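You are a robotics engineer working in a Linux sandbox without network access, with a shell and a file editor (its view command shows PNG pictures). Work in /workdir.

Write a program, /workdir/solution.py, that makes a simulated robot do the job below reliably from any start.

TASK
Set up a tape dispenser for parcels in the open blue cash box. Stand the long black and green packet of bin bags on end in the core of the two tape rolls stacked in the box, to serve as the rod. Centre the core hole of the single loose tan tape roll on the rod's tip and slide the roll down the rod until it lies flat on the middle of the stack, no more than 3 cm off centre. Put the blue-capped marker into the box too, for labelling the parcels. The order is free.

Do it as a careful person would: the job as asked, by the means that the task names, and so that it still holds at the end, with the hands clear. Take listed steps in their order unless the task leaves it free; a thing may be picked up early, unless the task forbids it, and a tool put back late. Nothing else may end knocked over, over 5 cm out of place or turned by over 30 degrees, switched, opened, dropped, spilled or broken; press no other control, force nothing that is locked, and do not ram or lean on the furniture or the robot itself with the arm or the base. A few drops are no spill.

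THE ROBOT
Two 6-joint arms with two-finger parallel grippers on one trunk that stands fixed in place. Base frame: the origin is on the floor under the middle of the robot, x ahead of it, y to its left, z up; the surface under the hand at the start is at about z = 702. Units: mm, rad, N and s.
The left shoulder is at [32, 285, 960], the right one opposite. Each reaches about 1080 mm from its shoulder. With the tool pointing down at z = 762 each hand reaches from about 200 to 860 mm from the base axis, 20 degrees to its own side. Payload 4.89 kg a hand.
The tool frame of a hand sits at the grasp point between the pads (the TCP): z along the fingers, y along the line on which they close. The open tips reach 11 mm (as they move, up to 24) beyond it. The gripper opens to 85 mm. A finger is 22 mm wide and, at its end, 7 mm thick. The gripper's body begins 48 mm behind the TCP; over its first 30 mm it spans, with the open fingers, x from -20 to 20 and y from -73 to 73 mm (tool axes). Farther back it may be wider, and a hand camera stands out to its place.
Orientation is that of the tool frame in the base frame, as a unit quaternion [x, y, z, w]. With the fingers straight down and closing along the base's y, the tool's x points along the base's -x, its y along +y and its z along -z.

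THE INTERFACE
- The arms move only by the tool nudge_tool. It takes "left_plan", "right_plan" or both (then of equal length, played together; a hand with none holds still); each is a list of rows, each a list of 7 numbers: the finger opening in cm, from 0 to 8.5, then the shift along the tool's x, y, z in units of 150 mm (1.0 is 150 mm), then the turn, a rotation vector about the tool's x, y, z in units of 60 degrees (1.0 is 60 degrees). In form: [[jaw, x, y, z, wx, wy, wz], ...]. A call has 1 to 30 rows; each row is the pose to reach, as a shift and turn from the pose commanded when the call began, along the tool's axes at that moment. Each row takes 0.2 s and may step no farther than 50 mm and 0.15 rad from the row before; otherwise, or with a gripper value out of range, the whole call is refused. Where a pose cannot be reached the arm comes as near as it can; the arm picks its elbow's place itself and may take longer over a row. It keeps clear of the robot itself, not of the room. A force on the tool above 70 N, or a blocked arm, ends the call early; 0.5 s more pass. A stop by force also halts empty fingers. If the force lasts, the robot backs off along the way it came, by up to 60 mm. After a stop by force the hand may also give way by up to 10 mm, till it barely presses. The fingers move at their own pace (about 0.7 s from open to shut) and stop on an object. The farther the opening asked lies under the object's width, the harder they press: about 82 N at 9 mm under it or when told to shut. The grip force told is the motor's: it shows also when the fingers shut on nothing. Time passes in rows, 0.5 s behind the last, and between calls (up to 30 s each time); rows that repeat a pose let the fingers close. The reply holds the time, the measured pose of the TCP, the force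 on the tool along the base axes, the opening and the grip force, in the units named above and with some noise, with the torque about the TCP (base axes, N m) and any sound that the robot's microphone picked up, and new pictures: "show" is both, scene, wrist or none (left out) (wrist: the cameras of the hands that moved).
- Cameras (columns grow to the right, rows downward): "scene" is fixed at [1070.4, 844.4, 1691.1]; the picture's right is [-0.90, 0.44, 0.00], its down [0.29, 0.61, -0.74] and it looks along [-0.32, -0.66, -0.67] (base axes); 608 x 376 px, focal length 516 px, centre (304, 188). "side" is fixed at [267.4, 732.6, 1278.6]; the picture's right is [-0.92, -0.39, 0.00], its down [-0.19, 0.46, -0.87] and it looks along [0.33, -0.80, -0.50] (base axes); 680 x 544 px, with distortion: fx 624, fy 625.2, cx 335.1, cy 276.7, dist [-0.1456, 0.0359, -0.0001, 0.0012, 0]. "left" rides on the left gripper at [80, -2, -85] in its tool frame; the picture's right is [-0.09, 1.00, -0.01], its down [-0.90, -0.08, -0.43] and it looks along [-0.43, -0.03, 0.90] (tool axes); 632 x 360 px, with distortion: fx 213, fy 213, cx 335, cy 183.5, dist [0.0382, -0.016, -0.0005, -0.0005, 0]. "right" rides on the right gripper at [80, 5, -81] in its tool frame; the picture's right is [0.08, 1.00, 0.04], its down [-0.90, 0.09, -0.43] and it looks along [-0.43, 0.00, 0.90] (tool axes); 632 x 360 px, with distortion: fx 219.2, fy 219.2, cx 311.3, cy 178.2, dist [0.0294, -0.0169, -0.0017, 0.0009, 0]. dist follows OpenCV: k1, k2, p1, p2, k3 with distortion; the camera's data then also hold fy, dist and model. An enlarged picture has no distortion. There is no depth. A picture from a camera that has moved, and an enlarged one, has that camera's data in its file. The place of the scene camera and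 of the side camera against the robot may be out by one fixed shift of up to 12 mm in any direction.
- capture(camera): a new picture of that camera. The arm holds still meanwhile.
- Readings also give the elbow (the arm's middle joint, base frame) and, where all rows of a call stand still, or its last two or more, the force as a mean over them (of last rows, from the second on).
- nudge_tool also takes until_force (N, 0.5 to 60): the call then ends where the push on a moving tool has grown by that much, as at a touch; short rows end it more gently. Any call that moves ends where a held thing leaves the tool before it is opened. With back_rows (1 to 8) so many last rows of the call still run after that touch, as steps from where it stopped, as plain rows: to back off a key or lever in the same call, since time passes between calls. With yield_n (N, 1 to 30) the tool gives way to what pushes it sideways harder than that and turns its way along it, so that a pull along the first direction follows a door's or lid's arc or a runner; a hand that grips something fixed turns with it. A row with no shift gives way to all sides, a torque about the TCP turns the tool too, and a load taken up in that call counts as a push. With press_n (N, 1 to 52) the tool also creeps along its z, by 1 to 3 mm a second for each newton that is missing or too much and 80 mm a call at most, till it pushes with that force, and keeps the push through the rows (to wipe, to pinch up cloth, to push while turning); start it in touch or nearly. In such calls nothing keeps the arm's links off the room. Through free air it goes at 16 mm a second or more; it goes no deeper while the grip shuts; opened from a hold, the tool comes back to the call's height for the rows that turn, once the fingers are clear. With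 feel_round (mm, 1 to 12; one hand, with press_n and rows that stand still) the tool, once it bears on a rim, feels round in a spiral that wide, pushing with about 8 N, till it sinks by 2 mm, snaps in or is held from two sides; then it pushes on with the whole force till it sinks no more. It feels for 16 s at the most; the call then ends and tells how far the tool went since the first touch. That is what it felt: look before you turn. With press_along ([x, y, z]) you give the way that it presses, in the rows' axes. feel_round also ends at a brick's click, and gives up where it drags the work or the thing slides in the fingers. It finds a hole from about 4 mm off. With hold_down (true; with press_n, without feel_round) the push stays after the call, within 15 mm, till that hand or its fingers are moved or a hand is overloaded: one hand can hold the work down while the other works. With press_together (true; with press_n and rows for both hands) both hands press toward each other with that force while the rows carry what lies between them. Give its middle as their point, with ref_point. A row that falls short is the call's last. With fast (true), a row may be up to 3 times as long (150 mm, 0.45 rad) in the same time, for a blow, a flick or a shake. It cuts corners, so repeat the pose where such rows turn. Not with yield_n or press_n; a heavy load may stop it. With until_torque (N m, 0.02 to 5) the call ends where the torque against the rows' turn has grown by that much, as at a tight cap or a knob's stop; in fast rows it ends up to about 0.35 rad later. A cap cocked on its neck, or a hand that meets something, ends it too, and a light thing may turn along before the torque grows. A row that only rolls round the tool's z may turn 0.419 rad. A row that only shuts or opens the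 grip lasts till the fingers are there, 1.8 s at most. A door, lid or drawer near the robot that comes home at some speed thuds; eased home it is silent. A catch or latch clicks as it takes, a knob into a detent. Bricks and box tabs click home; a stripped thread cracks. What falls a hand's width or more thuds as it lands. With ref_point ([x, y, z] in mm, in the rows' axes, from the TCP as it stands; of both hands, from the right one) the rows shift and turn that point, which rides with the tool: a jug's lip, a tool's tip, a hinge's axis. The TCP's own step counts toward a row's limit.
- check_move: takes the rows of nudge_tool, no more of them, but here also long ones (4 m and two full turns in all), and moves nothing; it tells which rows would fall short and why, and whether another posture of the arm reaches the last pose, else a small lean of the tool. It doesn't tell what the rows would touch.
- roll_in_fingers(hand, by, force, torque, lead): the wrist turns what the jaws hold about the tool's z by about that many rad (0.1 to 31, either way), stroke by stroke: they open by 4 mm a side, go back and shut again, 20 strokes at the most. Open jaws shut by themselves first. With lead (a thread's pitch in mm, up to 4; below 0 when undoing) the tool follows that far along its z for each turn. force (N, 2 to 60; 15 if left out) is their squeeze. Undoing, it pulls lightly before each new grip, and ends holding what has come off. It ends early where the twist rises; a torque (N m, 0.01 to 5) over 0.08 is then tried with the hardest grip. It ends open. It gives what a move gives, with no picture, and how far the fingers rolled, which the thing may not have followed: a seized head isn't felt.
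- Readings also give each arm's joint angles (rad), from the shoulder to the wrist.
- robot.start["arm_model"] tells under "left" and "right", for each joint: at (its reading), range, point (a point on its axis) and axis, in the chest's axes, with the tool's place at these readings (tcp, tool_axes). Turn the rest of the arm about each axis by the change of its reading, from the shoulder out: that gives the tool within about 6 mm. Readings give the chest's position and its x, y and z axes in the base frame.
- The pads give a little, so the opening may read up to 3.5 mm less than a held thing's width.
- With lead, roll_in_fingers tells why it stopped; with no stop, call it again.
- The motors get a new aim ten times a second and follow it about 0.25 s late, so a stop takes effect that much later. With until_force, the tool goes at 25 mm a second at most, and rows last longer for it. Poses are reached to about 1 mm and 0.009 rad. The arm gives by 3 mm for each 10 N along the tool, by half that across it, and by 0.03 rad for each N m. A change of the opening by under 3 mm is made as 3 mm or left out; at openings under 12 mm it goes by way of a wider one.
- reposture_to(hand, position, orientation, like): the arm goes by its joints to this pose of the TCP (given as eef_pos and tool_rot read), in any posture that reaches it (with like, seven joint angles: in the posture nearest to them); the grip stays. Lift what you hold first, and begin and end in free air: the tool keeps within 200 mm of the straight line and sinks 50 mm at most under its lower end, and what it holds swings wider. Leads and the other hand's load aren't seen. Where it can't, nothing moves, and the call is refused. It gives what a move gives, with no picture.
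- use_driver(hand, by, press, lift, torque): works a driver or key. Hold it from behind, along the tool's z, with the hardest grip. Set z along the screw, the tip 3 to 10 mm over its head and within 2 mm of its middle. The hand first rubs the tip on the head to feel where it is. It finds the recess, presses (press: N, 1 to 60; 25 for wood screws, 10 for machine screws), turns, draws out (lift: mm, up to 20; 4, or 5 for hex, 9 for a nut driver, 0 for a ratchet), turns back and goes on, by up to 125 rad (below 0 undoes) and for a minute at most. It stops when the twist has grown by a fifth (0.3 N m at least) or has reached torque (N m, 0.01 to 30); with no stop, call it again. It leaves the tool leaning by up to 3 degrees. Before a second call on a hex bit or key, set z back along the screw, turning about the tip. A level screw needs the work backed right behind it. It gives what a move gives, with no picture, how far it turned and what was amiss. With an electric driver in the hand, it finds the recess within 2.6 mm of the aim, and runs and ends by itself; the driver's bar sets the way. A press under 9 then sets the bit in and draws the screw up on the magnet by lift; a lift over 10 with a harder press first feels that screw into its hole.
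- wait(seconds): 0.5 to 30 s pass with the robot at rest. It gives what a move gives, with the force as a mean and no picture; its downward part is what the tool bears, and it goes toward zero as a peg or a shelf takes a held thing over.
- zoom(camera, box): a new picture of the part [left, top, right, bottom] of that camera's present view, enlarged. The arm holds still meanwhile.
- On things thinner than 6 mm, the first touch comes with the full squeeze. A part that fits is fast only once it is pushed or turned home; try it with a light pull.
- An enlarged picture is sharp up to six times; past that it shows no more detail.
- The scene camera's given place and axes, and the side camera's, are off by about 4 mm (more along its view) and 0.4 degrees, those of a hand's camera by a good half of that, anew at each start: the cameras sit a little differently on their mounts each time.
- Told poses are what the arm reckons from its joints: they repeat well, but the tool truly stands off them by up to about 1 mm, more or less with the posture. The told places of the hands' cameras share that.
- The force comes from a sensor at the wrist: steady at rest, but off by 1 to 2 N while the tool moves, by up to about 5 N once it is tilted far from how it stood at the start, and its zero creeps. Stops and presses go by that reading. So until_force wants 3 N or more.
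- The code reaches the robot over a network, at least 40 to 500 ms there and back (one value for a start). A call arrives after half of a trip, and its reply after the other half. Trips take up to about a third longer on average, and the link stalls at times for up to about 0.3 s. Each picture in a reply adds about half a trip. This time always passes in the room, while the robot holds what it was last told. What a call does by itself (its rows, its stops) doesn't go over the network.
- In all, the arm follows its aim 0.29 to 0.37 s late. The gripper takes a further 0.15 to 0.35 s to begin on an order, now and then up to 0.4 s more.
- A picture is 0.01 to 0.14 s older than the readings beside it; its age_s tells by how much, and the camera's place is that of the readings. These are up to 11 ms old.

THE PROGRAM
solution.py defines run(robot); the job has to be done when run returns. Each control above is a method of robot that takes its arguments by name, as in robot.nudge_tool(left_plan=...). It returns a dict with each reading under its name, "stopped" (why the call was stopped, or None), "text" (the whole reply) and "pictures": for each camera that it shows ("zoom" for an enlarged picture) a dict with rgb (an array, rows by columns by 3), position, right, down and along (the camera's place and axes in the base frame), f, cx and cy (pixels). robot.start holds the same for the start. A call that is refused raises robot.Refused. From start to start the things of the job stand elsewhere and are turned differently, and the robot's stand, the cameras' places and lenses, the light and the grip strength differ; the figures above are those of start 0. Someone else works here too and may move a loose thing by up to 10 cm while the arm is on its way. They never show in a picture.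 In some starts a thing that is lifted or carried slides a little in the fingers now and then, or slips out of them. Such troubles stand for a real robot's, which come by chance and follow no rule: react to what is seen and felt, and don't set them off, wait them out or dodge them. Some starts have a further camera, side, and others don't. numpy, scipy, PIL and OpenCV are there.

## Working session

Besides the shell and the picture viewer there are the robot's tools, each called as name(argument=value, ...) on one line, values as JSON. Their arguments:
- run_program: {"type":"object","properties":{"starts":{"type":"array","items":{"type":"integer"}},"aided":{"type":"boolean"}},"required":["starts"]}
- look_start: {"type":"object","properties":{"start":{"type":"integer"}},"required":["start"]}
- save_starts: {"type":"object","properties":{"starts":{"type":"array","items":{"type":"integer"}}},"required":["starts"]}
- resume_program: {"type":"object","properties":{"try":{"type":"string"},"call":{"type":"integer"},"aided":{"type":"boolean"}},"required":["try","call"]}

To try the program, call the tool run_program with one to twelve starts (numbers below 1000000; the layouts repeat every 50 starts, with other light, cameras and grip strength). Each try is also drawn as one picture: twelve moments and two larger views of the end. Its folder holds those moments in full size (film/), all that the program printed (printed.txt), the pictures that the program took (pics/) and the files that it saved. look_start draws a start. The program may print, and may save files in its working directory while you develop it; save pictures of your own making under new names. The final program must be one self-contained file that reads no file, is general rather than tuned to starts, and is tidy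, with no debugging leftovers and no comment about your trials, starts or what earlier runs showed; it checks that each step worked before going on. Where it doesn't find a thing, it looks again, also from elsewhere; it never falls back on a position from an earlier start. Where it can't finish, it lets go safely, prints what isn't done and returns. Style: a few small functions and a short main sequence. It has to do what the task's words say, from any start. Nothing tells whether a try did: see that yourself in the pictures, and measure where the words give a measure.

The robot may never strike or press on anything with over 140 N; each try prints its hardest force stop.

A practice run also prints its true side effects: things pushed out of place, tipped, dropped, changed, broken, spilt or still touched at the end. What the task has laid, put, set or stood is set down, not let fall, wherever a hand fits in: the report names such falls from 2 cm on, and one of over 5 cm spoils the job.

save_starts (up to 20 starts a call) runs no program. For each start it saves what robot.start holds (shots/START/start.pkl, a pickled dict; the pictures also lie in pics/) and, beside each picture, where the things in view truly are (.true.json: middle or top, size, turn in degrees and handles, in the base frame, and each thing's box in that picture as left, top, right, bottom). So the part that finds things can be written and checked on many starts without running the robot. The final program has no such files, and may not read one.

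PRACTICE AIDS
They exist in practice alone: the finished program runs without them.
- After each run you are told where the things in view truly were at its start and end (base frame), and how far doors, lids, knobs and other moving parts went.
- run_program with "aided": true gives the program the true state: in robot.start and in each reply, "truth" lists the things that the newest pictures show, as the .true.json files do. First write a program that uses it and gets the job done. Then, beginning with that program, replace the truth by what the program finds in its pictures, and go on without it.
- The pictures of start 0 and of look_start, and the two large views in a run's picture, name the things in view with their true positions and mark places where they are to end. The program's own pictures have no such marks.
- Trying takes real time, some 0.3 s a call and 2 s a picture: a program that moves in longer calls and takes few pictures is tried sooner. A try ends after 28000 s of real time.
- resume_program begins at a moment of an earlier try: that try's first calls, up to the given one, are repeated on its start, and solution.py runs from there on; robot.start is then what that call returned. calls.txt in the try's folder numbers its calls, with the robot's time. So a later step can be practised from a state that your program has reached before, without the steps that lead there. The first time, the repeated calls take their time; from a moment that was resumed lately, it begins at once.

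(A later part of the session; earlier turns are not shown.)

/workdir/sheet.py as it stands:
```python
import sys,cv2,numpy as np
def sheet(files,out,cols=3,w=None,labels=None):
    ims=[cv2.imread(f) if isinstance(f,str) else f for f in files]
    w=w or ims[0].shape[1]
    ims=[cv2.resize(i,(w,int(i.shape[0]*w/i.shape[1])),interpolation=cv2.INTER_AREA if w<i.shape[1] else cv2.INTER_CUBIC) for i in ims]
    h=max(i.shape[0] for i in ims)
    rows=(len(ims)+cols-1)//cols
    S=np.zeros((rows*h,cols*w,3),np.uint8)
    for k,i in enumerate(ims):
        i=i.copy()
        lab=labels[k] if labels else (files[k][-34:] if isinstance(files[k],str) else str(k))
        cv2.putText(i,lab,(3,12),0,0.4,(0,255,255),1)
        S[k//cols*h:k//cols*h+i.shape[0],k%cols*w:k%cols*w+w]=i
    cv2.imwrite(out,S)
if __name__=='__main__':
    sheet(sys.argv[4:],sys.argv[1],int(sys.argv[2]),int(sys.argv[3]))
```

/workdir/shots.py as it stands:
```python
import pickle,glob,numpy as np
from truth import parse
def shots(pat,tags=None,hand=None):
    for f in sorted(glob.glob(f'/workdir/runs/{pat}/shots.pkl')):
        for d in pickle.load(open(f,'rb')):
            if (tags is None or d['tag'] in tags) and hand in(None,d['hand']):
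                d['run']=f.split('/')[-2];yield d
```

run_program(starts=[50,51,52,54,56,57,58,60,61,62,63,64], aided=true)

```text
start 50: the program ran to its end; ended at 272 s after 179 calls; force stops 0; side effects: none; picture: runs/026_start50/film.png
truly, at the start (base frame, mm): roll of bin bags middle [593.0, -257.0, 728.0], turned -28.0 degrees; cash box middle [705.0, 122.0, 730.0], turned -94.0 degrees; spare roll of tape middle [755.0, -363.0, 731.0], turned 52.0 degrees; spare roll of tape middle [714.0, 121.0, 792.0], turned 86.0 degrees; marker pen middle [717.0, 294.0, 709.0], turned -51.0 degrees; cash box's key middle [625.0, 121.0, 734.0], turned to -0.0 degrees (shut 0.0, open 90.0); roll of packing tape middle [714.0, 121.0, 734.0], turned 86.0 degrees; cash box's lid middle [834.0, 112.0, 834.0], turned to 105.0 degrees (shut 0.0, open 105.0); marker's cap middle [680.0, 337.0, 709.0], turned -51.0 degrees; stapler arm middle [700.0, 440.0, 745.0], turned to -0.0 degrees (shut 0.0, open 9.0); stapler middle [702.0, 440.0, 719.0], turned -161.0 degrees
truly, at the end (base frame, mm): roll of bin bags middle [726.0, 119.0, 799.0], turned 1.0 degrees; cash box middle [705.0, 122.0, 730.0], turned -94.0 degrees; spare roll of tape middle [726.0, 118.0, 850.0], turned 59.0 degrees; spare roll of tape middle [720.0, 120.0, 792.0], turned 86.0 degrees; marker pen middle [717.0, 185.0, 711.0], turned -94.0 degrees; cash box's lid middle [834.0, 112.0, 834.0], turned to 105.0 degrees (shut 0.0, open 105.0); roll of packing tape middle [714.0, 121.0, 734.0], turned 86.0 degrees; cash box's key middle [625.0, 121.0, 734.0], turned to -0.0 degrees (shut 0.0, open 90.0); marker's cap middle [661.0, 189.0, 712.0], turned -94.0 degrees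; stapler arm middle [700.0, 440.0, 745.0], turned to -0.0 degrees (shut 0.0, open 9.0); stapler middle [702.0, 440.0, 719.0], turned -161.0 degrees; striped scarf middle [1082.0, -280.0, 847.0], its own corners [[922.0, -272.0, 821.0], [1013.0, -136.0, 812.0], [1012.0, -134.0, 827.0], [918.0, -271.0, 843.0]], 26% lying open; folded pyjama trousers middle [1064.0, -298.0, 807.0]
truly, parts that move: cash box's key turns from 0 (shut) to 90 (open) degrees: -0 at the start, -0 to -0 on the way, -0 at the end; cash box's lid turns from 0 (shut) to 105 (open) degrees: 105 at the start, 105 to 105 on the way, 105 at the end; stapler arm turns from 0 (shut) to 9 (open) degrees: -0 at the start, -0 to -0 on the way, -0 at the end
Setback: the marker has been moved
Setback: the marker had to be brought into the open first

start 51: the program ran to its end; ended at 394 s after 243 calls; force stops 0; side effects: none; picture: runs/026_start51/film.png
truly, at the start (base frame, mm): roll of bin bags middle [647.0, -322.0, 724.0], turned -102.0 degrees; cash box middle [636.0, 36.0, 726.0], turned -96.0 degrees; spare roll of tape middle [503.0, -505.0, 727.0], turned -67.0 degrees; spare roll of tape middle [645.0, 35.0, 788.0], turned 84.0 degrees; marker pen middle [651.0, 209.0, 705.0], turned -50.0 degrees; cash box's lid middle [761.0, 23.0, 827.0], turned to 105.0 degrees (shut 0.0, open 105.0); roll of packing tape middle [645.0, 35.0, 730.0], turned 84.0 degrees; cash box's key middle [558.0, 38.0, 730.0], turned to -0.0 degrees (shut 0.0, open 90.0); marker's cap middle [616.0, 252.0, 706.0], turned -50.0 degrees; stapler arm middle [689.0, 344.0, 742.0], turned to -0.0 degrees (shut 0.0, open 9.0); stapler middle [691.0, 344.0, 715.0], turned 174.0 degrees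; striped scarf middle [1002.0, -376.0, 844.0], its own corners [[842.0, -363.0, 818.0], [936.0, -230.0, 808.0], [936.0, -228.0, 824.0], [838.0, -362.0, 839.0]], 26% lying open; folded pyjama trousers middle [983.0, -393.0, 803.0]; folded vest middle [1011.0, -395.0, 829.0]; clear plastic bag middle [1008.0, -401.0, 790.0]; folded joggers middle [992.0, -391.0, 774.0]
truly, at the end (base frame, mm): roll of bin bags middle [656.0, 35.0, 793.0], turned -176.0 degrees; cash box middle [636.0, 36.0, 726.0], turned -96.0 degrees; spare roll of tape middle [658.0, 34.0, 846.0], turned 21.0 degrees; spare roll of tape middle [648.0, 35.0, 788.0], turned 84.0 degrees; marker pen middle [649.0, 100.0, 708.0], turned 82.0 degrees; cash box's lid middle [761.0, 23.0, 827.0], turned to 105.0 degrees (shut 0.0, open 105.0); roll of packing tape middle [645.0, 35.0, 730.0], turned 84.0 degrees; cash box's key middle [558.0, 38.0, 730.0], turned to -0.0 degrees (shut 0.0, open 90.0); marker's cap middle [594.0, 107.0, 708.0], turned 82.0 degrees; stapler arm middle [689.0, 344.0, 742.0], turned to -0.0 degrees (shut 0.0, open 9.0); stapler middle [691.0, 344.0, 715.0], turned 174.0 degrees; striped scarf middle [1002.0, -376.0, 844.0], its own corners [[842.0, -363.0, 818.0], [936.0, -230.0, 808.0], [936.0, -228.0, 824.0], [838.0, -362.0, 839.0]], 26% lying open; folded pyjama trousers middle [983.0, -393.0, 803.0]; clear plastic bag middle [1008.0, -401.0, 790.0]; folded vest middle [1011.0, -395.0, 829.0]; folded joggers middle [992.0, -391.0, 774.0]
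truly, parts that move: cash box's lid turns from 0 (shut) to 105 (open) degrees: 105 at the start, 105 to 105 on the way, 105 at the end; cash box's key turns from 0 (shut) to 90 (open) degrees: -0 at the start, -0 to -0 on the way, -0 at the end; stapler arm turns from 0 (shut) to 9 (open) degrees: -0 at the start, -0 to -0 on the way, -0 at the end
Setback: the load slipped out of the fingers
Setback: the load slipped out of the fingers
Setback: the load slipped out of the fingers

start 52: the program ran to its end; ended at 1624 s after 1038 calls; force stops 0; side effects: none; picture: runs/026_start52/film.png
truly, at the start (base frame, mm): roll of bin bags middle [625.0, -239.0, 716.0], turned -178.0 degrees; cash box middle [659.0, 110.0, 717.0], turned -92.0 degrees; spare roll of tape middle [584.0, -577.0, 720.0], turned -35.0 degrees; spare roll of tape middle [668.0, 110.0, 781.0], turned 88.0 degrees; marker pen middle [664.0, 288.0, 697.0], turned 21.0 degrees; cash box's lid middle [782.0, 106.0, 817.0], turned to 105.0 degrees (shut 0.0, open 105.0); roll of packing tape middle [667.0, 110.0, 723.0], turned 88.0 degrees; cash box's key middle [582.0, 106.0, 721.0], turned to -0.0 degrees (shut 0.0, open 90.0); marker's cap middle [644.0, 338.0, 697.0], turned 21.0 degrees; stapler arm middle [668.0, 435.0, 731.0], turned to -0.0 degrees (shut 0.0, open 9.0); stapler middle [669.0, 436.0, 707.0], turned -153.0 degrees
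truly, at the end (base frame, mm): roll of bin bags middle [671.0, -119.0, 716.0], turned -159.0 degrees; cash box middle [659.0, 111.0, 717.0], turned -92.0 degrees; spare roll of tape middle [584.0, -577.0, 720.0], turned -35.0 degrees; spare roll of tape middle [668.0, 111.0, 781.0], turned 88.0 degrees; marker pen middle [692.0, 305.0, 697.0], turned 14.0 degrees; stapler arm middle [668.0, 435.0, 731.0], turned to -0.0 degrees (shut 0.0, open 9.0); marker's cap middle [678.0, 358.0, 697.0], turned 14.0 degrees; cash box's lid middle [782.0, 108.0, 817.0], turned to 105.0 degrees (shut 0.0, open 105.0); stapler middle [669.0, 436.0, 707.0], turned -153.0 degrees; roll of packing tape middle [668.0, 111.0, 723.0], turned 88.0 degrees; cash box's key middle [582.0, 106.0, 721.0], turned to -0.0 degrees (shut 0.0, open 90.0)
truly, parts that move: cash box's lid turns from 0 (shut) to 105 (open) degrees: 105 at the start, 105 to 105 on the way, 105 at the end; cash box's key turns from 0 (shut) to 90 (open) degrees: -0 at the start, -0 to -0 on the way, -0 at the end; stapler arm turns from 0 (shut) to 9 (open) degrees: -0 at the start, -0 to -0 on the way, -0 at the end
Setback: the marker has been moved
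Setback: the marker had to be brought into the open first
Setback: the marker has been moved
Setback: the marker had to be brought into the open first
Setback: the marker had to be brought into the open first
Setback: the marker had to be brought into the open first
Setback: the marker had to be brought into the open first
Setback: the marker has been moved
Setback: the marker had to be brought into the open first
Setback: the marker had to be brought into the open first
Setback: the marker had to be brought into the open first
Setback: the marker had to be brought into the open first
Setback: the marker had to be brought into the open first
Setback: the marker had to be brought into the open first
Setback: the marker had to be brought into the open first
Setback: the marker had to be brought into the open first
Setback: the marker had to be brought into the open first
Setback: the marker had to be brought into the open first
Setback: the marker had to be brought into the open first
Setback: the marker had to be brought into the open first
Not done: the marker is not in the box.
Setback: the packet is not to be seen over the stack
Setback: the packet is not to be seen over the stack
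Setback: the load slipped out of the fingers
Setback: the load slipped out of the fingers
Setback: the packet is not to be seen over the stack
Setback: the load slipped out of the fingers
Setback: the packet is not to be seen over the stack
Setback: the packet is not to be seen over the stack
Setback: the load slipped out of the fingers
Setback: the packet is not to be seen over the stack
Setback: the packet is not to be seen over the stack
Setback: the load slipped out of the fingers
Setback: the packet is not to be seen over the stack
Setback: the load slipped out of the fingers
Setback: the packet is not to be seen over the stack
Setback: the load slipped out of the fingers
Setback: the packet is not to be seen over the stack
Setback: the load slipped out of the fingers
Setback: the load slipped out of the fingers
Setback: the load slipped out of the fingers
Not done: the packet does not stand in the stack, and the roll is not on it.

start 54: the program ran to its end; ended at 251 s after 151 calls; force stops 0; side effects: none; picture: runs/026_start54/film.png
truly, at the start (base frame, mm): roll of bin bags middle [625.0, -28.0, 720.0], turned 116.0 degrees; cash box middle [670.0, 213.0, 721.0], turned -85.0 degrees; spare roll of tape middle [832.0, -343.0, 724.0], turned 110.0 degrees; spare roll of tape middle [678.0, 214.0, 785.0], turned 95.0 degrees; marker pen middle [656.0, 388.0, 701.0], turned 26.0 degrees; cash box's key middle [595.0, 201.0, 725.0], turned to -0.0 degrees (shut 0.0, open 90.0); cash box's lid middle [791.0, 223.0, 820.0], turned to 105.0 degrees (shut 0.0, open 105.0); roll of packing tape middle [678.0, 214.0, 727.0], turned 95.0 degrees; marker's cap middle [632.0, 436.0, 701.0], turned 26.0 degrees; stapler arm middle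 [601.0, 516.0, 733.0], turned to -0.0 degrees (shut 0.0, open 9.0)
truly, at the end (base frame, mm): roll of bin bags middle [688.0, 213.0, 787.0], turned 178.0 degrees; cash box middle [670.0, 213.0, 721.0], turned -85.0 degrees; spare roll of tape middle [685.0, 212.0, 843.0], turned 106.0 degrees; spare roll of tape middle [680.0, 214.0, 785.0], turned 95.0 degrees; marker pen middle [662.0, 276.0, 704.0], turned 93.0 degrees; cash box's lid middle [790.0, 223.0, 820.0], turned to 105.0 degrees (shut 0.0, open 105.0); roll of packing tape middle [678.0, 214.0, 727.0], turned 95.0 degrees; cash box's key middle [595.0, 201.0, 725.0], turned to -0.0 degrees (shut 0.0, open 90.0); marker's cap middle [608.0, 272.0, 704.0], turned 93.0 degrees; stapler arm middle [601.0, 516.0, 733.0], turned to -0.0 degrees (shut 0.0, open 9.0); stapler middle [602.0, 517.0, 710.0], turned -125.0 degrees
truly, parts that move: cash box's key turns from 0 (shut) to 90 (open) degrees: -0 at the start, -0 to -0 on the way, -0 at the end; cash box's lid turns from 0 (shut) to 105 (open) degrees: 105 at the start, 105 to 105 on the way, 105 at the end; stapler arm turns from 0 (shut) to 9 (open) degrees: -0 at the start, -0 to -0 on the way, -0 at the end
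Setback: the packet has been moved

start 56: the program ran to its end; ended at 245 s after 152 calls; force stops 0; side effects: none; picture: runs/026_start56/film.png
truly, at the start (base frame, mm): roll of bin bags middle [614.0, -254.0, 736.0], turned 109.0 degrees; cash box middle [684.0, 125.0, 738.0], turned -91.0 degrees; spare roll of tape middle [751.0, -323.0, 739.0], turned -131.0 degrees; spare roll of tape middle [694.0, 125.0, 800.0], turned 89.0 degrees; marker pen middle [690.0, 304.0, 717.0], turned -135.0 degrees; stapler arm middle [682.0, 424.0, 754.0], turned to -0.0 degrees (shut 0.0, open 9.0); stapler middle [683.0, 424.0, 727.0], turned 165.0 degrees; marker's cap middle [651.0, 345.0, 717.0], turned -135.0 degrees; cash box's lid middle [814.0, 122.0, 843.0], turned to 105.0 degrees (shut 0.0, open 105.0); roll of packing tape middle [693.0, 125.0, 742.0], turned 89.0 degrees; cash box's key middle [604.0, 120.0, 742.0], turned to -0.0 degrees (shut 0.0, open 90.0); striped scarf middle [1086.0, -249.0, 855.0], its own corners [[926.0, -249.0, 829.0], [1009.0, -108.0, 820.0], [1009.0, -107.0, 836.0], [922.0, -248.0, 851.0]], 26% lying open; folded pyjama trousers middle [1069.0, -267.0, 815.0]
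truly, at the end (base frame, mm): roll of bin bags middle [686.0, 115.0, 808.0], turned 63.0 degrees; cash box middle [684.0, 125.0, 738.0], turned -91.0 degrees; spare roll of tape middle [681.0, 113.0, 858.0], turned -130.0 degrees; spare roll of tape middle [689.0, 121.0, 800.0], turned 88.0 degrees; marker pen middle [693.0, 188.0, 720.0], turned -92.0 degrees; cash box's lid middle [814.0, 122.0, 843.0], turned to 105.0 degrees (shut 0.0, open 105.0); roll of packing tape middle [693.0, 125.0, 742.0], turned 89.0 degrees; cash box's key middle [604.0, 120.0, 742.0], turned to -0.0 degrees (shut 0.0, open 90.0); marker's cap middle [636.0, 191.0, 720.0], turned -92.0 degrees; stapler arm middle [682.0, 424.0, 754.0], turned to -0.0 degrees (shut 0.0, open 9.0); stapler middle [683.0, 424.0, 727.0], turned 165.0 degrees
truly, parts that move: stapler arm turns from 0 (shut) to 9 (open) degrees: -0 at the start, -0 to -0 on the way, -0 at the end; cash box's lid turns from 0 (shut) to 105 (open) degrees: 105 at the start, 105 to 105 on the way, 105 at the end; cash box's key turns from 0 (shut) to 90 (open) degrees: -0 at the start, -0 to -0 on the way, -0 at the end
Setback: the fingers missed

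start 57: the program ran to its end; ended at 257 s after 159 calls; force stops 0; side effects: none; picture: runs/026_start57/film.png
truly, at the start (base frame, mm): roll of bin bags middle [601.0, -98.0, 721.0], turned 33.0 degrees; cash box middle [635.0, 123.0, 723.0], turned -90.0 degrees; spare roll of tape middle [515.0, -309.0, 725.0], turned 53.0 degrees; spare roll of tape middle [643.0, 123.0, 786.0], turned 90.0 degrees; marker pen middle [630.0, 296.0, 702.0], turned -47.0 degrees; stapler arm middle [644.0, 427.0, 738.0], turned to -0.0 degrees (shut 0.0, open 9.0); marker's cap middle [590.0, 335.0, 703.0], turned -47.0 degrees; stapler middle [645.0, 427.0, 712.0], turned 174.0 degrees; cash box's lid middle [761.0, 124.0, 825.0], turned to 105.0 degrees (shut 0.0, open 105.0); cash box's key middle [556.0, 116.0, 727.0], turned to -0.0 degrees (shut 0.0, open 90.0); roll of packing tape middle [643.0, 123.0, 728.0], turned 90.0 degrees
truly, at the end (base frame, mm): roll of bin bags middle [660.0, 120.0, 791.0], turned 178.0 degrees; cash box middle [635.0, 123.0, 723.0], turned -90.0 degrees; spare roll of tape middle [665.0, 116.0, 844.0], turned 55.0 degrees; spare roll of tape middle [654.0, 121.0, 786.0], turned 92.0 degrees; marker pen middle [638.0, 183.0, 705.0], turned -89.0 degrees; cash box's lid middle [761.0, 124.0, 825.0], turned to 105.0 degrees (shut 0.0, open 105.0); roll of packing tape middle [644.0, 123.0, 728.0], turned 91.0 degrees; cash box's key middle [556.0, 116.0, 727.0], turned to -0.0 degrees (shut 0.0, open 90.0); marker's cap middle [583.0, 183.0, 705.0], turned -89.0 degrees; stapler arm middle [644.0, 427.0, 738.0], turned to -0.0 degrees (shut 0.0, open 9.0); stapler middle [645.0, 427.0, 712.0], turned 174.0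 degrees
truly, parts that move: stapler arm turns from 0 (shut) to 9 (open) degrees: -0 at the start, -0 to -0 on the way, -0 at the end; cash box's lid turns from 0 (shut) to 105 (open) degrees: 105 at the start, 105 to 105 on the way, 105 at the end; cash box's key turns from 0 (shut) to 90 (open) degrees: -0 at the start, -0 to -0 on the way, -0 at the end
Setback: the fingers missed

start 58: the program ran to its end; ended at 228 s after 132 calls; force stops 0; side effects: none; picture: runs/026_start58/film.png
truly, at the start (base frame, mm): roll of bin bags middle [598.0, -175.0, 735.0], turned -61.0 degrees; cash box middle [712.0, 77.0, 737.0], turned -95.0 degrees; spare roll of tape middle [748.0, -348.0, 738.0], turned 123.0 degrees; spare roll of tape middle [721.0, 76.0, 799.0], turned 85.0 degrees; marker pen middle [726.0, 249.0, 716.0], turned -52.0 degrees; stapler arm middle [677.0, 393.0, 750.0], turned to -0.0 degrees (shut 0.0, open 9.0); stapler middle [678.0, 392.0, 725.0], turned 165.0 degrees; marker's cap middle [690.0, 292.0, 716.0], turned -52.0 degrees; cash box's key middle [631.0, 78.0, 741.0], turned to -0.0 degrees (shut 0.0, open 90.0); cash box's lid middle [840.0, 65.0, 841.0], turned to 105.0 degrees (shut 0.0, open 105.0); roll of packing tape middle [721.0, 76.0, 741.0], turned 85.0 degrees
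truly, at the end (base frame, mm): roll of bin bags middle [733.0, 73.0, 806.0], turned 1.0 degrees; cash box middle [712.0, 77.0, 737.0], turned -95.0 degrees; spare roll of tape middle [732.0, 73.0, 857.0], turned 126.0 degrees; spare roll of tape middle [726.0, 75.0, 799.0], turned 85.0 degrees; marker pen middle [723.0, 136.0, 718.0], turned -95.0 degrees; cash box's lid middle [840.0, 65.0, 841.0], turned to 105.0 degrees (shut 0.0, open 105.0); roll of packing tape middle [721.0, 76.0, 741.0], turned 85.0 degrees; cash box's key middle [631.0, 78.0, 741.0], turned to -0.0 degrees (shut 0.0, open 90.0); marker's cap middle [666.0, 142.0, 719.0], turned -95.0 degrees; striped scarf middle [1081.0, -332.0, 854.0], its own corners [[921.0, -321.0, 828.0], [1014.0, -187.0, 819.0], [1014.0, -185.0, 834.0], [916.0, -320.0, 850.0]], 26% lying open; stapler arm middle [677.0, 393.0, 750.0], turned to -0.0 degrees (shut 0.0, open 9.0); folded pyjama trousers middle [1062.0, -350.0, 814.0]; clear plastic bag middle [1087.0, -357.0, 800.0]; folded vest middle [1090.0, -352.0, 839.0]; folded joggers middle [1071.0, -347.0, 784.0]
truly, parts that move: stapler arm turns from 0 (shut) to 9 (open) degrees: -0 at the start, -0 to -0 on the way, -0 at the end; cash box's key turns from 0 (shut) to 90 (open) degrees: -0 at the start, -0 to -0 on the way, -0 at the end; cash box's lid turns from 0 (shut) to 105 (open) degrees: 105 at the start, 105 to 105 on the way, 105 at the end

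start 60: the program ran to its end; ended at 454 s after 256 calls; force stops 0; side effects: none; picture: runs/026_start60/film.png
truly, at the start (base frame, mm): roll of bin bags middle [605.0, -369.0, 717.0], turned 92.0 degrees; cash box middle [712.0, 64.0, 718.0], turned -96.0 degrees; spare roll of tape middle [707.0, -538.0, 720.0], turned -106.0 degrees; spare roll of tape middle [720.0, 63.0, 781.0], turned 84.0 degrees; marker pen middle [728.0, 237.0, 698.0], turned -51.0 degrees; cash box's key middle [634.0, 65.0, 722.0], turned to -0.0 degrees (shut 0.0, open 90.0); roll of packing tape middle [720.0, 63.0, 723.0], turned 84.0 degrees; cash box's lid middle [834.0, 51.0, 818.0], turned to 105.0 degrees (shut 0.0, open 105.0); marker's cap middle [693.0, 279.0, 698.0], turned -51.0 degrees; stapler arm middle [749.0, 364.0, 732.0], turned to -0.0 degrees (shut 0.0, open 9.0)
truly, at the end (base frame, mm): roll of bin bags middle [709.0, 58.0, 785.0], turned -168.0 degrees; cash box middle [712.0, 64.0, 718.0], turned -96.0 degrees; spare roll of tape middle [705.0, 55.0, 839.0], turned -101.0 degrees; spare roll of tape middle [716.0, 62.0, 781.0], turned 84.0 degrees; marker pen middle [719.0, 125.0, 701.0], turned -96.0 degrees; cash box's lid middle [834.0, 51.0, 818.0], turned to 105.0 degrees (shut 0.0, open 105.0); roll of packing tape middle [720.0, 63.0, 723.0], turned 84.0 degrees; cash box's key middle [634.0, 65.0, 722.0], turned to -0.0 degrees (shut 0.0, open 90.0); marker's cap middle [665.0, 131.0, 701.0], turned -96.0 degrees; stapler arm middle [749.0, 364.0, 732.0], turned to -0.0 degrees (shut 0.0, open 9.0); stapler middle [750.0, 363.0, 707.0], turned 147.0 degrees; striped scarf middle [1078.0, -347.0, 837.0], its own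 corners [[918.0, -335.0, 811.0], [1012.0, -202.0, 801.0], [1012.0, -200.0, 817.0], [914.0, -334.0, 832.0]], 26% lying open; folded pyjama trousers middle [1060.0, -365.0, 796.0]; clear plastic bag middle [1084.0, -373.0, 783.0]; folded vest middle [1087.0, -367.0, 822.0]
truly, parts that move: cash box's key turns from 0 (shut) to 90 (open) degrees: -0 at the start, -0 to -0 on the way, -0 at the end; cash box's lid turns from 0 (shut) to 105 (open) degrees: 105 at the start, 105 to 105 on the way, 105 at the end; stapler arm turns from 0 (shut) to 9 (open) degrees: -0 at the start, -0 to -0 on the way, -0 at the end
Setback: the packet has been moved
Setback: the load slipped out of the fingers
Setback: the packet sits badly in the fingers
Setback: the load slipped out of the fingers
Setback: the packet had to be brought into the open first

start 61: the program ran to its end; ended at 274 s after 169 calls; force stops 0; side effects: none; picture: runs/026_start61/film.png
truly, at the start (base frame, mm): roll of bin bags middle [655.0, -175.0, 721.0], turned 179.0 degrees; cash box middle [699.0, 86.0, 722.0], turned -97.0 degrees; spare roll of tape middle [644.0, -656.0, 725.0], turned -160.0 degrees; spare roll of tape middle [707.0, 85.0, 786.0], turned 83.0 degrees; marker pen middle [719.0, 263.0, 702.0], turned 16.0 degrees; cash box's key middle [622.0, 89.0, 726.0], turned to -0.0 degrees (shut 0.0, open 90.0); roll of packing tape middle [707.0, 85.0, 728.0], turned 83.0 degrees; cash box's lid middle [820.0, 72.0, 822.0], turned to 105.0 degrees (shut 0.0, open 105.0); marker's cap middle [704.0, 314.0, 702.0], turned 16.0 degrees; stapler arm middle [670.0, 442.0, 736.0], turned to -0.0 degrees (shut 0.0, open 9.0)
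truly, at the end (base frame, mm): roll of bin bags middle [718.0, 83.0, 789.0], turned 177.0 degrees; cash box middle [699.0, 86.0, 722.0], turned -97.0 degrees; spare roll of tape middle [719.0, 80.0, 844.0], turned -158.0 degrees; spare roll of tape middle [711.0, 84.0, 786.0], turned 84.0 degrees; marker pen middle [705.0, 149.0, 705.0], turned 82.0 degrees; cash box's lid middle [820.0, 72.0, 822.0], turned to 105.0 degrees (shut 0.0, open 105.0); roll of packing tape middle [707.0, 85.0, 728.0], turned 83.0 degrees; cash box's key middle [622.0, 89.0, 726.0], turned to -0.0 degrees (shut 0.0, open 90.0); marker's cap middle [652.0, 156.0, 705.0], turned 82.0 degrees; striped scarf middle [1058.0, -331.0, 841.0], its own corners [[898.0, -316.0, 815.0], [995.0, -184.0, 806.0], [994.0, -182.0, 821.0], [894.0, -315.0, 837.0]], 26% lying open; folded pyjama trousers middle [1039.0, -348.0, 801.0]; clear plastic bag middle [1064.0, -356.0, 787.0]; folded joggers middle [1048.0, -346.0, 771.0]
truly, parts that move: cash box's key turns from 0 (shut) to 90 (open) degrees: -0 at the start, -0 to -0 on the way, -0 at the end; cash box's lid turns from 0 (shut) to 105 (open) degrees: 105 at the start, 105 to 105 on the way, 105 at the end; stapler arm turns from 0 (shut) to 9 (open) degrees: -0 at the start, -0 to -0 on the way, -0 at the end
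Setback: the packet sits badly in the fingers
Setback: the load slipped out of the fingers

start 62: the program ran to its end; ended at 233 s after 144 calls; force stops 0; side effects: none; picture: runs/026_start62/film.png
truly, at the start (base frame, mm): roll of bin bags middle [703.0, -266.0, 732.0], turned -78.0 degrees; cash box middle [636.0, 154.0, 733.0], turned -89.0 degrees; spare roll of tape middle [568.0, -532.0, 735.0], turned -30.0 degrees; spare roll of tape middle [646.0, 154.0, 796.0], turned 91.0 degrees; marker pen middle [630.0, 326.0, 712.0], turned -46.0 degrees; cash box's lid middle [765.0, 156.0, 838.0], turned to 105.0 degrees (shut 0.0, open 105.0); roll of packing tape middle [645.0, 154.0, 738.0], turned 91.0 degrees; stapler arm middle [636.0, 452.0, 745.0], turned to -0.0 degrees (shut 0.0, open 9.0); marker's cap middle [589.0, 366.0, 713.0], turned -46.0 degrees; cash box's key middle [556.0, 146.0, 738.0], turned to -0.0 degrees (shut 0.0, open 90.0); stapler middle [637.0, 452.0, 721.0], turned -174.0 degrees; striped scarf middle [1048.0, -212.0, 851.0], its own corners [[888.0, -218.0, 825.0], [966.0, -75.0, 815.0], [965.0, -73.0, 831.0], [884.0, -218.0, 847.0]], 26% lying open; folded pyjama trousers middle [1032.0, -231.0, 811.0]
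truly, at the end (base frame, mm): roll of bin bags middle [657.0, 151.0, 803.0], turned 0.0 degrees; cash box middle [636.0, 154.0, 733.0], turned -89.0 degrees; spare roll of tape middle [659.0, 152.0, 854.0], turned -24.0 degrees; spare roll of tape middle [651.0, 153.0, 796.0], turned 93.0 degrees; marker pen middle [640.0, 213.0, 715.0], turned -89.0 degrees; cash box's lid middle [765.0, 156.0, 838.0], turned to 105.0 degrees (shut 0.0, open 105.0); roll of packing tape middle [646.0, 154.0, 738.0], turned 91.0 degrees; cash box's key middle [556.0, 146.0, 738.0], turned to -0.0 degrees (shut 0.0, open 90.0); marker's cap middle [583.0, 213.0, 716.0], turned -89.0 degrees; stapler arm middle [636.0, 452.0, 745.0], turned to -0.0 degrees (shut 0.0, open 9.0); stapler middle [637.0, 452.0, 721.0], turned -174.0 degrees
truly, parts that move: cash box's lid turns from 0 (shut) to 105 (open) degrees: 105 at the start, 105 to 105 on the way, 105 at the end; stapler arm turns from 0 (shut) to 9 (open) degrees: -0 at the start, -0 to -0 on the way, -0 at the end; cash box's key turns from 0 (shut) to 90 (open) degrees: -0 at the start, -0 to -0 on the way, -0 at the end
Setback: the packet has been moved

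start 63: the program ran to its end; ended at 1270 s after 710 calls; force stops 0; side effects: none; picture: runs/026_start63/film.png
truly, at the start (base frame, mm): roll of bin bags middle [801.0, -177.0, 722.0], turned -4.0 degrees; cash box middle [714.0, 132.0, 724.0], turned -88.0 degrees; spare roll of tape middle [759.0, -498.0, 726.0], turned 80.0 degrees; spare roll of tape middle [722.0, 133.0, 787.0], turned 92.0 degrees; marker pen middle [707.0, 310.0, 703.0], turned 25.0 degrees; stapler arm middle [699.0, 453.0, 740.0], turned to -0.0 degrees (shut 0.0, open 9.0); marker's cap middle [683.0, 359.0, 704.0], turned 25.0 degrees; cash box's lid middle [836.0, 137.0, 823.0], turned to 105.0 degrees (shut 0.0, open 105.0); stapler middle [700.0, 452.0, 714.0], turned 143.0 degrees; roll of packing tape middle [722.0, 133.0, 729.0], turned 92.0 degrees; cash box's key middle [637.0, 123.0, 728.0], turned to -0.0 degrees (shut 0.0, open 90.0)
truly, at the end (base frame, mm): roll of bin bags middle [735.0, 133.0, 790.0], turned -2.0 degrees; cash box middle [714.0, 132.0, 724.0], turned -88.0 degrees; spare roll of tape middle [737.0, 135.0, 845.0], turned 73.0 degrees; spare roll of tape middle [727.0, 134.0, 787.0], turned 92.0 degrees; marker pen middle [660.0, 326.0, 703.0], turned 20.0 degrees; cash box's lid middle [836.0, 137.0, 823.0], turned to 105.0 degrees (shut 0.0, open 105.0); roll of packing tape middle [722.0, 133.0, 729.0], turned 92.0 degrees; cash box's key middle [637.0, 123.0, 728.0], turned to -0.0 degrees (shut 0.0, open 90.0); marker's cap middle [640.0, 376.0, 704.0], turned 20.0 degrees; stapler arm middle [699.0, 453.0, 740.0], turned to -0.0 degrees (shut 0.0, open 9.0); stapler middle [700.0, 452.0, 714.0], turned 143.0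 degrees
truly, parts that move: stapler arm turns from 0 (shut) to 9 (open) degrees: -0 at the start, -0 to -0 on the way, -0 at the end; cash box's lid turns from 0 (shut) to 105 (open) degrees: 105 at the start, 105 to 105 on the way, 105 at the end; cash box's key turns from 0 (shut) to 90 (open) degrees: -0 at the start, -0 to -0 on the way, -0 at the end
Setback: the marker has been moved
Setback: the marker had to be brought into the open first
Setback: the marker has been moved
Setback: the marker had to be brought into the open first
Setback: the marker had to be brought into the open first
Setback: the marker had to be brought into the open first
Setback: the marker had to be brought into the open first
Setback: the marker had to be brought into the open first
Setback: the marker had to be brought into the open first
Setback: the marker had to be brought into the open first
Setback: the marker had to be brought into the open first
Setback: the marker had to be brought into the open first
Setback: the marker had to be brought into the open first
Setback: the marker had to be brought into the open first
Setback: the marker had to be brought into the open first
Setback: the marker had to be brought into the open first
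Setback: the marker had to be brought into the open first
Setback: the marker had to be brought into the open first
Setback: the marker had to be brought into the open first
Setback: the marker had to be brought into the open first
Not done: the marker is not in the box.
Setback: the packet has been moved
Setback: the load slipped out of the fingers
Setback: the load slipped out of the fingers
Setback: the load slipped out of the fingers

start 64: the program ran to its end; ended at 445 s after 260 calls; force stops 0; side effects: none; picture: runs/026_start64/film.png
truly, at the start (base frame, mm): roll of bin bags middle [752.0, -306.0, 724.0], turned 11.0 degrees; cash box middle [712.0, 110.0, 725.0], turned -96.0 degrees; spare roll of tape middle [570.0, -547.0, 728.0], turned 140.0 degrees; spare roll of tape middle [720.0, 109.0, 789.0], turned 84.0 degrees; marker pen middle [727.0, 286.0, 705.0], turned 175.0 degrees; cash box's lid middle [831.0, 98.0, 823.0], turned to 105.0 degrees (shut 0.0, open 105.0); cash box's key middle [637.0, 111.0, 729.0], turned to -0.0 degrees (shut 0.0, open 90.0); roll of packing tape middle [720.0, 109.0, 731.0], turned 84.0 degrees; marker's cap middle [732.0, 338.0, 706.0], turned 175.0 degrees; stapler arm middle [731.0, 442.0, 740.0], turned to -0.0 degrees (shut 0.0, open 9.0); striped scarf middle [1079.0, -300.0, 844.0], its own corners [[919.0, -289.0, 818.0], [1013.0, -155.0, 809.0], [1013.0, -153.0, 825.0], [915.0, -288.0, 840.0]], 26% lying open; folded pyjama trousers middle [1061.0, -318.0, 804.0]; folded vest middle [1089.0, -320.0, 830.0]; clear plastic bag middle [1086.0, -326.0, 790.0]; folded joggers middle [1070.0, -316.0, 774.0]; stapler middle [733.0, 442.0, 715.0], turned 171.0 degrees
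truly, at the end (base frame, mm): roll of bin bags middle [731.0, 107.0, 790.0], turned -2.0 degrees; cash box middle [712.0, 110.0, 725.0], turned -96.0 degrees; spare roll of tape middle [732.0, 106.0, 847.0], turned 146.0 degrees; spare roll of tape middle [723.0, 108.0, 789.0], turned 85.0 degrees; marker pen middle [715.0, 172.0, 708.0], turned 85.0 degrees; cash box's lid middle [831.0, 98.0, 823.0], turned to 105.0 degrees (shut 0.0, open 105.0); roll of packing tape middle [720.0, 109.0, 731.0], turned 84.0 degrees; marker's cap middle [767.0, 167.0, 708.0], turned 85.0 degrees; cash box's key middle [637.0, 111.0, 729.0], turned to -0.0 degrees (shut 0.0, open 90.0); stapler arm middle [731.0, 442.0, 740.0], turned to -0.0 degrees (shut 0.0, open 9.0); striped scarf middle [1079.0, -300.0, 844.0], its own corners [[919.0, -289.0, 818.0], [1013.0, -155.0, 809.0], [1013.0, -153.0, 825.0], [915.0, -288.0, 840.0]], 26% lying open; folded pyjama trousers middle [1061.0, -318.0, 804.0]; clear plastic bag middle [1081.0, -328.0, 786.0]; folded vest middle [1089.0, -320.0, 830.0]; folded joggers middle [1070.0, -315.0, 774.0]; stapler middle [733.0, 442.0, 715.0], turned 171.0 degrees
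truly, parts that move: cash box's lid turns from 0 (shut) to 105 (open) degrees: 105 at the start, 105 to 105 on the way, 105 at the end; cash box's key turns from 0 (shut) to 90 (open) degrees: -0 at the start, -0 to -0 on the way, -0 at the end; stapler arm turns from 0 (shut) to 9 (open) degrees: -0 at the start, -0 to -0 on the way, -0 at the end
Setback: the marker has been moved
Setback: the marker had to be brought into the open first
Setback: the marker has been moved
Setback: the load slipped out of the fingers
Setback: the load slipped out of the fingers
```

```bash
cd /workdir; grep -v "marker_is_in\|find_tip\|free_hands\|white_in" runs/026_start52/log.txt | sed 's/stow_marker\///' | cut -c1-170 | sed -n 1,48p; grep -A1 "gauge\|fetch_packet \[" runs/026_start52/log.txt | grep shot | head -4 | cut -c1-250
```

```text
  shot 0 [('roll of b', [625, -239, 716], -178, 2), ('spare rol', [584, -577, 720], -35, 0), ('spare rol', [668, 110, 781], 88, 0), ('marker pe', [664, 288, 697], 21, 90)
9.8 l search/look_down [706, 280, 1000] y-0 p20 r-0 o85.2 g0 F[-2, -1, 0] 
  shot 3  | find_marker [657.4, 289.6, 709.0] a-69 z0.00 l138 w13.2
14.8 l pick/take/approach [641, 331, 879] y-69 p-15 r-0 o85.2 g0 F[1, 0, 0] 
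  shot 4  | find_marker [659.4, 302.2, 709.0] a-68 z0.00 l138 w13.9
16.6 l pick/take/approach [641, 331, 804] y-69 p-15 r-0 o85.2 g0 F[1, 0, 0] 
  shot 5  | find_marker [658.4, 303.2, 709.0] a-68 z0.00 l138 w13.4
18.9 l pick/take/approach/set_jaw [641, 331, 804] y-69 p-15 r-0 o30.4 g0 F[1, 0, 0] 
22.2 l pick/take/touch_down/creep [641, 330, 744] y-69 p-15 r-0 o30.4 g0 F[2, 0, 0] 
26.9 l pick/take/touch_down [642, 331, 717] y-69 p-15 r-0 o30.4 g0 F[1, 0, 0] TOUCH
27.8 l pick/take [642, 331, 718] y-69 p-15 r-0 o30.4 g0 F[1, 0, 0] 
  shot 6  | find_marker [657.9, 308.4, 709.0] a-66 z0.00 l138 w11.4
>> Setback: the marker has been moved
40.3 l search/look_down [705, 309, 1001] y0 p20 r0 o85.2 g0 F[-1, -1, -1] 
  shot 9  | find_marker [657.9, 289.6, 709.0] a-69 z0.00 l138 w13.0
45.0 l pick/move_clear/take/approach [658, 290, 876] y-69 p0 r-0 o85.2 g0 F[0, 0, 0] 
  shot 10  | find_marker [660.1, 297.9, 709.0] a-69 z0.00 l138 w13.6
46.7 l pick/move_clear/take/approach [658, 290, 801] y-69 p-0 r-0 o85.2 g0 F[0, 0, 0] 
  shot 11  | find_marker [660.3, 298.4, 709.0] a-68 z0.00 l138 w13.3
49.0 l pick/move_clear/take/approach/set_jaw [658, 290, 801] y-69 p-0 r-0 o29.6 g0 F[0, 0, 0] 
52.3 l pick/move_clear/take/touch_down/creep [658, 290, 742] y-69 p-0 r-0 o29.6 g0 F[0, 0, 0] 
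56.9 l pick/move_clear/take/touch_down [658, 290, 715] y-69 p0 r0 o29.6 g0 F[0, 0, 0] TOUCH
57.8 l pick/move_clear/take [658, 290, 716] y-69 p0 r0 o29.6 g0 F[0, 0, 1] 
  shot 12  | find_marker [660.2, 298.6, 709.0] a-68 z0.00 l138 w12.9
60.7 l pick/move_clear/take/grip/set_jaw [658, 290, 716] y-69 p0 r0 o11.6 g18 F[-1, 0, 0] 
61.7 l pick/move_clear/take/creep [658, 290, 722] y-69 p0 r0 o11.6 g19 F[0, 0, -1] 
63.3 l pick/move_clear/creep [659, 310, 722] y-69 p0 r0 o11.6 g18 F[0, 0, 0] 
65.3 l pick/move_clear/creep [690, 307, 722] y-69 p0 r0 o11.6 g19 F[0, 0, 0] 
66.6 l pick/move_clear/set_down [691, 308, 717] y-69 p0 r0 o11.6 g19 F[0, 0, 0] 
68.1 l pick/move_clear/set_down/set_jaw [691, 308, 717] y-69 p0 r0 o26.4 g0 F[0, 0, 0] 
>> Setback: the marker had to be brought into the open first
80.2 l search/look_down [737, 308, 1001] y0 p20 r0 o85.2 g0 F[-2, -1, -1] 
  shot 15  | find_marker [688.7, 306.7, 709.0] a-69 z0.00 l138 w13.8
85.1 l pick/take/approach [673, 348, 878] y-69 p-15 r0 o85.2 g0 F[1, 0, 0] 
  shot 16  | find_marker [689.3, 317.8, 709.0] a-69 z0.00 l138 w14.1
86.8 l pick/take/approach [672, 347, 803] y-69 p-15 r-0 o85.2 g0 F[1, 0, 0] 
  shot 17  | find_marker [689.0, 320.1, 709.0] a-69 z0.00 l138 w13.6
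89.1 l pick/take/approach/set_jaw [672, 348, 804] y-69 p-15 r0 o29.9 g0 F[1, 0, 0] 
92.4 l pick/take/touch_down/creep [673, 348, 744] y-69 p-15 r0 o29.9 g0 F[2, -1, -1] 
97.0 l pick/take/touch_down [673, 348, 717] y-69 p-15 r0 o29.9 g0 F[1, 0, 1] TOUCH
98.0 l pick/take [673, 347, 718] y-69 p-15 r-0 o29.9 g0 F[1, 0, 0] 
  shot 18  | find_marker [687.7, 324.9, 709.0] a-68 z0.00 l138 w11.6
>> Setback: the marker has been moved
110.7 l search/look_down [733, 325, 1001] y0 p20 r0 o85.2 g0 F[-1, -1, 0] 
  shot 21  | find_marker [688.2, 307.0, 709.0] a-69 z0.00 l138 w13.4
115.4 l pick/move_clear/take/approach [688, 307, 876] y-69 p-0 r-0 o85.2 g0 F[0, 0, 0] 
  shot 22  | find_marker [690.1, 314.8, 709.0] a-70 z0.00 l138 w14.0
117.1 l pick/move_clear/take/approach [688, 307, 801] y-69 p0 r0 o85.2 g0 F[0, 0, 0] 
  shot 132 [('roll of b', [692, 108, 942], -1, 108), ('spare rol', [668, 111, 781], 88, 0), ('roll of p', [668, 111, 723], 88, 0)] | find_ring None | find_packet [692.8, 108.4, 934.3] a180 z0.95 l155 w29.5
  shot 138 [('roll of b', [698, 109, 949], -1, 114)] | find_ring None | find_packet [699.5, 109.2, 940.8] a180 z0.92 l166 w34.4
  shot 155 [('roll of b', [708, 108, 959], -1, 129)] | find_ring None | find_packet [711.1, 108.6, 951.4] a180 z0.78 l159 w30.6
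  shot 166 [('roll of b', [707, 109, 956], -1, 126)] | find_ring None | find_packet [708.5, 109.2, 950.5] a180 z0.81 l171 w36.1
```

```bash
cd /workdir && cat show.py | head -30; cat viz.py | head -40
```

```text
# show.py run:clock ... -> my/show.png tiles of the finder's plane view
from viz import *
from shots import shots
import sys,core
ims=[];lab=[]
for arg in sys.argv[1:]:
    r,c=arg.split(':')
    for d in shots(r):
        if abs(d['clock']-float(c))<0.05:
            name,a=d['calls'][0];b=getattr(core,name)(d['pic'],*a)
            m={'find_packet':is_green,'find_marker':is_blue,'find_ring':is_tan}[name]
            ims.append(tile(d['pic'],a[0],150,[m],[b],a[2] if len(a)>2 else (AHEAD,LEFT),300));lab.append(arg)
sheet(ims,'my/show.png',min(len(ims),4),labels=lab)
from core import *
from sheet import sheet
def tile(pic,c,half,masks=(),bars=(),plane=(AHEAD,LEFT),size=None):
    pts=grid(np.array(c,float),half,None,*plane);rgb=colours(pic,pts)
    im=np.uint8(np.clip(np.dstack(rgb[::-1])*0.55,0,1)**0.8*255).copy()
    k=(size or im.shape[0])/im.shape[0]
    im=cv2.resize(im,None,fx=k,fy=k)
    for m in masks:
        cs,_=cv2.findContours(cv2.resize(np.uint8(m(*rgb)),im.shape[:2],interpolation=cv2.INTER_NEAREST),cv2.RETR_LIST,cv2.CHAIN_APPROX_NONE);cv2.drawContours(im,cs,-1,(255,0,255),1)
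    for b in bars:
        if b is None:continue
        f=lambda P:np.int32(np.stack([(P-pts[0,0])@plane[1],(P-pts[0,0])@plane[0]],-1)*k+k/2)
        if b.length==0: cv2.circle(im,tuple(f(b.centre).tolist()),int(b.width/2*k),(0,0,255),1);continue
        ac=np.cross(np.cross(*plane),b.along);w=50 if b.length!=MARKER_LENGTH else 14
        cv2.polylines(im,[f(np.array([b.centre+i*b.along*b.length/2+j*ac*w/2 for i,j in[(1,1),(1,-1),(-1,-1),(-1,1)]]))],True,(0,0,255),1)
    return im
```

```bash
cd /workdir && for r in 52 60 61; do echo == $r; grep "stand_rod\|>>\|shot" runs/026_start$r/log.txt | sed -n '/stand_rod/,$p' | grep -v "approach\|search\|reaches\|find_tip" | grep -v "^  shot.*z0.00" | sed 's/stand_rod\/fetch_packet\///' | cut -c1-150 | head -22; done; echo; grep -h "fetch_packet/pick/take/grip" runs/02[456]_start*/log.txt | grep -o " o[0-9.]* g[0-9]*" | tr '\n' ' '
```

```text
== 52
784.1 r pick/take/creep [681, -238, 734] y2 p28 r0 o72.1 g0 F[0, 0, 1] 
786.6 r pick/take/grip/set_jaw [681, -238, 734] y2 p28 r0 o47.6 g22 F[0, 0, 1] 
787.7 r pick/take/creep [681, -238, 740] y2 p28 r0 o47.6 g22 F[-2, 0, -2] 
789.4 r stand_by/rise [681, -238, 822] y2 p28 r0 o47.6 g21 F[-1, 0, -2] 
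790.7 r stand_by [623, -212, 822] y2 p28 r-0 o47.6 g22 F[-1, 1, -2] 
791.6 r stand_by [622, -211, 822] y0 p28 r-0 o47.6 g22 F[0, 0, -2] 
795.3 r stand_rod/fetch_packet [653, -122, 962] y0 p-35 r0 o47.6 g21 F[2, 3, 0] 
798.0 r stand_rod/fetch_packet [657, 108, 1001] y-0 p-62 r0 o47.6 g22 F[3, 4, 2] 
  shot 132 [('roll of b', [692, 108, 942], -1, 108), ('spare rol', [668, 111, 781], 88, 0), ('roll of p', [668, 111, 723], 88, 0)] | find_ring None | 
>> Setback: the packet is not to be seen over the stack
841.2 r pick/take/creep [676, -240, 734] y2 p28 r-0 o72.1 g0 F[-1, 0, 1] 
843.8 r pick/take/grip/set_jaw [676, -240, 734] y2 p28 r-0 o47.6 g21 F[-1, 0, 0] 
844.7 r pick/take/creep [676, -240, 740] y2 p28 r0 o47.6 g22 F[-1, 0, -2] 
847.0 r stand_by/rise [676, -240, 822] y2 p28 r0 o47.3 g17 F[-1, 1, -3] 
848.3 r stand_by [622, -211, 822] y2 p28 r-0 o47.3 g18 F[0, 0, -2] 
849.3 r stand_by [623, -210, 822] y0 p28 r0 o47.3 g18 F[0, 0, -2] 
853.1 r stand_rod/fetch_packet [653, -121, 961] y0 p-35 r0 o47.3 g17 F[2, 3, 0] 
855.8 r stand_rod/fetch_packet [657, 109, 1001] y-0 p-62 r-0 o47.3 g18 F[4, 5, 1] 
  shot 138 [('roll of b', [698, 109, 949], -1, 114)] | find_ring None | find_packet [699.5, 109.2, 940.8] a180 z0.92 l166 w34.4
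>> Setback: the packet is not to be seen over the stack
898.8 r pick/take/creep [674, -235, 734] y2 p28 r-0 o72.4 g0 F[0, 0, 0] 
901.0 r pick/take/grip/set_jaw [674, -235, 734] y2 p28 r-0 o47.6 g22 F[0, 0, 1] 
== 60
92.2 r pick/take/creep [607, -421, 724] y-88 p28 r-0 o72.0 g0 F[0, 0, 2] 
>> Setback: the packet has been moved
127.6 r pick/take/creep [592, -357, 724] y-89 p28 r0 o72.0 g0 F[0, 0, 2] 
130.2 r pick/take/grip/set_jaw [592, -357, 724] y-89 p28 r0 o47.6 g21 F[0, 0, 2] 
131.2 r pick/take/creep [592, -357, 729] y-89 p28 r0 o47.6 g20 F[0, 0, -1] 
132.9 r stand_by/rise [592, -357, 812] y-89 p28 r0 o47.6 g20 F[1, 0, 0] 
134.3 r stand_by [655, -288, 812] y-88 p28 r-0 o41.2 g0 F[0, 1, 2] stopped in row 4 (right hand): the held thing left the tool; the commanded pose is 
>> Setback: the load slipped out of the fingers
170.8 r pick/take/creep [737, -345, 724] y-89 p28 r-0 o72.0 g0 F[0, 1, 2] 
172.8 r pick/take/grip/set_jaw [737, -345, 724] y-89 p28 r-0 o50.8 g19 F[0, 1, 3] 
173.8 r pick/take/creep [737, -345, 729] y-89 p28 r0 o50.8 g18 F[0, 1, 0] 
175.5 r stand_by/rise [737, -345, 812] y-89 p28 r0 o50.4 g18 F[0, 1, -1] 
178.1 r stand_by [682, -259, 813] y-89 p28 r-0 o46.8 g21 F[0, 0, 2] 
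183.0 r stand_by [682, -258, 811] y-0 p28 r-0 o46.8 g20 F[-2, -1, 0] 
186.8 r stand_rod/fetch_packet [712, -169, 951] y0 p-35 r-0 o46.8 g21 F[1, 1, -4] 
189.5 r stand_rod/fetch_packet [715, 61, 991] y-0 p-62 r0 o46.8 g21 F[2, 2, -3] 
>> Setback: the packet sits badly in the fingers
242.9 r pick/take/creep [735, -347, 724] y-88 p28 r-0 o72.4 g0 F[0, 0, 2] 
244.9 r pick/take/grip/set_jaw [735, -347, 724] y-88 p28 r-0 o50.8 g18 F[0, 0, 3] 
245.9 r pick/take/creep [735, -346, 730] y-88 p27 r0 o50.8 g18 F[0, 1, -1] 
248.2 r stand_by/rise [735, -348, 812] y-88 p28 r0 o46.8 g20 F[0, 0, 1] 
250.0 r stand_by [682, -258, 811] y-88 p28 r-0 o46.8 g20 F[1, 0, 0] 
== 61
  shot 11  | find_ring None
92.8 r pick/take/creep [709, -172, 728] y-1 p28 r-0 o72.0 g0 F[0, -1, 0] 
95.4 r pick/take/grip/set_jaw [709, -173, 728] y-1 p28 r0 o47.7 g18 F[0, 0, 0] 
96.4 r pick/take/creep [709, -173, 734] y-1 p28 r0 o47.7 g18 F[0, 0, -2] 
98.2 r stand_by/rise [709, -173, 816] y-1 p28 r0 o47.7 g18 F[0, -1, -4] 
99.7 r stand_by [666, -236, 816] y-1 p28 r-0 o47.7 g18 F[1, 0, -3] 
100.7 r stand_by [666, -236, 816] y-0 p28 r-0 o47.7 g18 F[0, -1, -3] 
104.4 r stand_rod/fetch_packet [696, -147, 955] y-0 p-35 r-0 o47.1 g18 F[0, 0, -1] 
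107.2 r stand_rod/fetch_packet [699, 83, 995] y0 p-62 r0 o47.1 g18 F[-1, 2, -2] 
>> Setback: the packet sits badly in the fingers
>> Setback: the load slipped out of the fingers
149.4 r pick/take/creep [742, -168, 728] y17 p28 r-0 o72.0 g0 F[0, -1, 0] 
152.0 r pick/take/grip/set_jaw [742, -168, 728] y17 p28 r-0 o47.7 g18 F[0, -1, 2] 
153.0 r pick/take/creep [742, -169, 732] y17 p28 r-0 o47.7 g18 F[0, -1, -3] 
154.8 r stand_by/rise [742, -168, 817] y17 p28 r-0 o47.7 g18 F[0, -1, -4] 
156.5 r stand_by [666, -237, 816] y17 p28 r-0 o47.7 g19 F[0, -1, -3] 
158.1 r stand_by [666, -237, 816] y-0 p28 r0 o47.7 g19 F[0, 0, -3] 
161.9 r stand_rod/fetch_packet [695, -147, 954] y-0 p-35 r0 o47.7 g18 F[0, 1, -2] 
164.6 r stand_rod/fetch_packet [698, 84, 995] y0 p-62 r-0 o47.1 g18 F[0, 1, -1] 
166.3 r stand_rod [707, 82, 981] y0 p-47 r-0 o47.1 g18 F[0, 1, -1] 
171.8 r stand_rod/creep [707, 84, 868] y0 p-47 r-0 o47.1 g18 F[0, 1, -1] 
173.2 r stand_rod/touch_down/creep [722, 82, 865] y-0 p-41 r0 o47.1 g18 F[-1, 1, -2] 

 o48.3 g49  o53.2 g28  o49.9 g64  o48.3 g57  o48.4 g44  o49.5 g52  o47.3 g19  o49.5 g75  o47.2 g40  o49.2 g26  o49.3 g58  o48.1 g35  o47.1 g19  o47.6 g56  o47.6 g53  o47.6 g55  o47.6 g56  o47.6 g55  o50.0 g84  o49.7 g60  o48.7 g58  o48.3 g58  o47.6 g22  o47.6 g21  o47.6 g22  o47.6 g21  o47.6 g22  o47.6 g21  o47.6 g22  o47.6 g21  o47.9 g24  o47.9 g24  o49.6 g30  o50.0 g26  o47.9 g24  o48.5 g24  o47.9 g24  o47.9 g25  o47.6 g22  o47.6 g22  o46.9 g28  o41.2 g0  o72.5 g0  o53.6 g94  o48.8 g22  o49.8 g35  o47.6 g21  o50.8 g19  o50.8 g18  o47.2 g20  o47.7 g18  o47.7 g18  o49.2 g69  o47.1 g55  o47.1 g56  o46.2 g31  o46.2 g30 
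```

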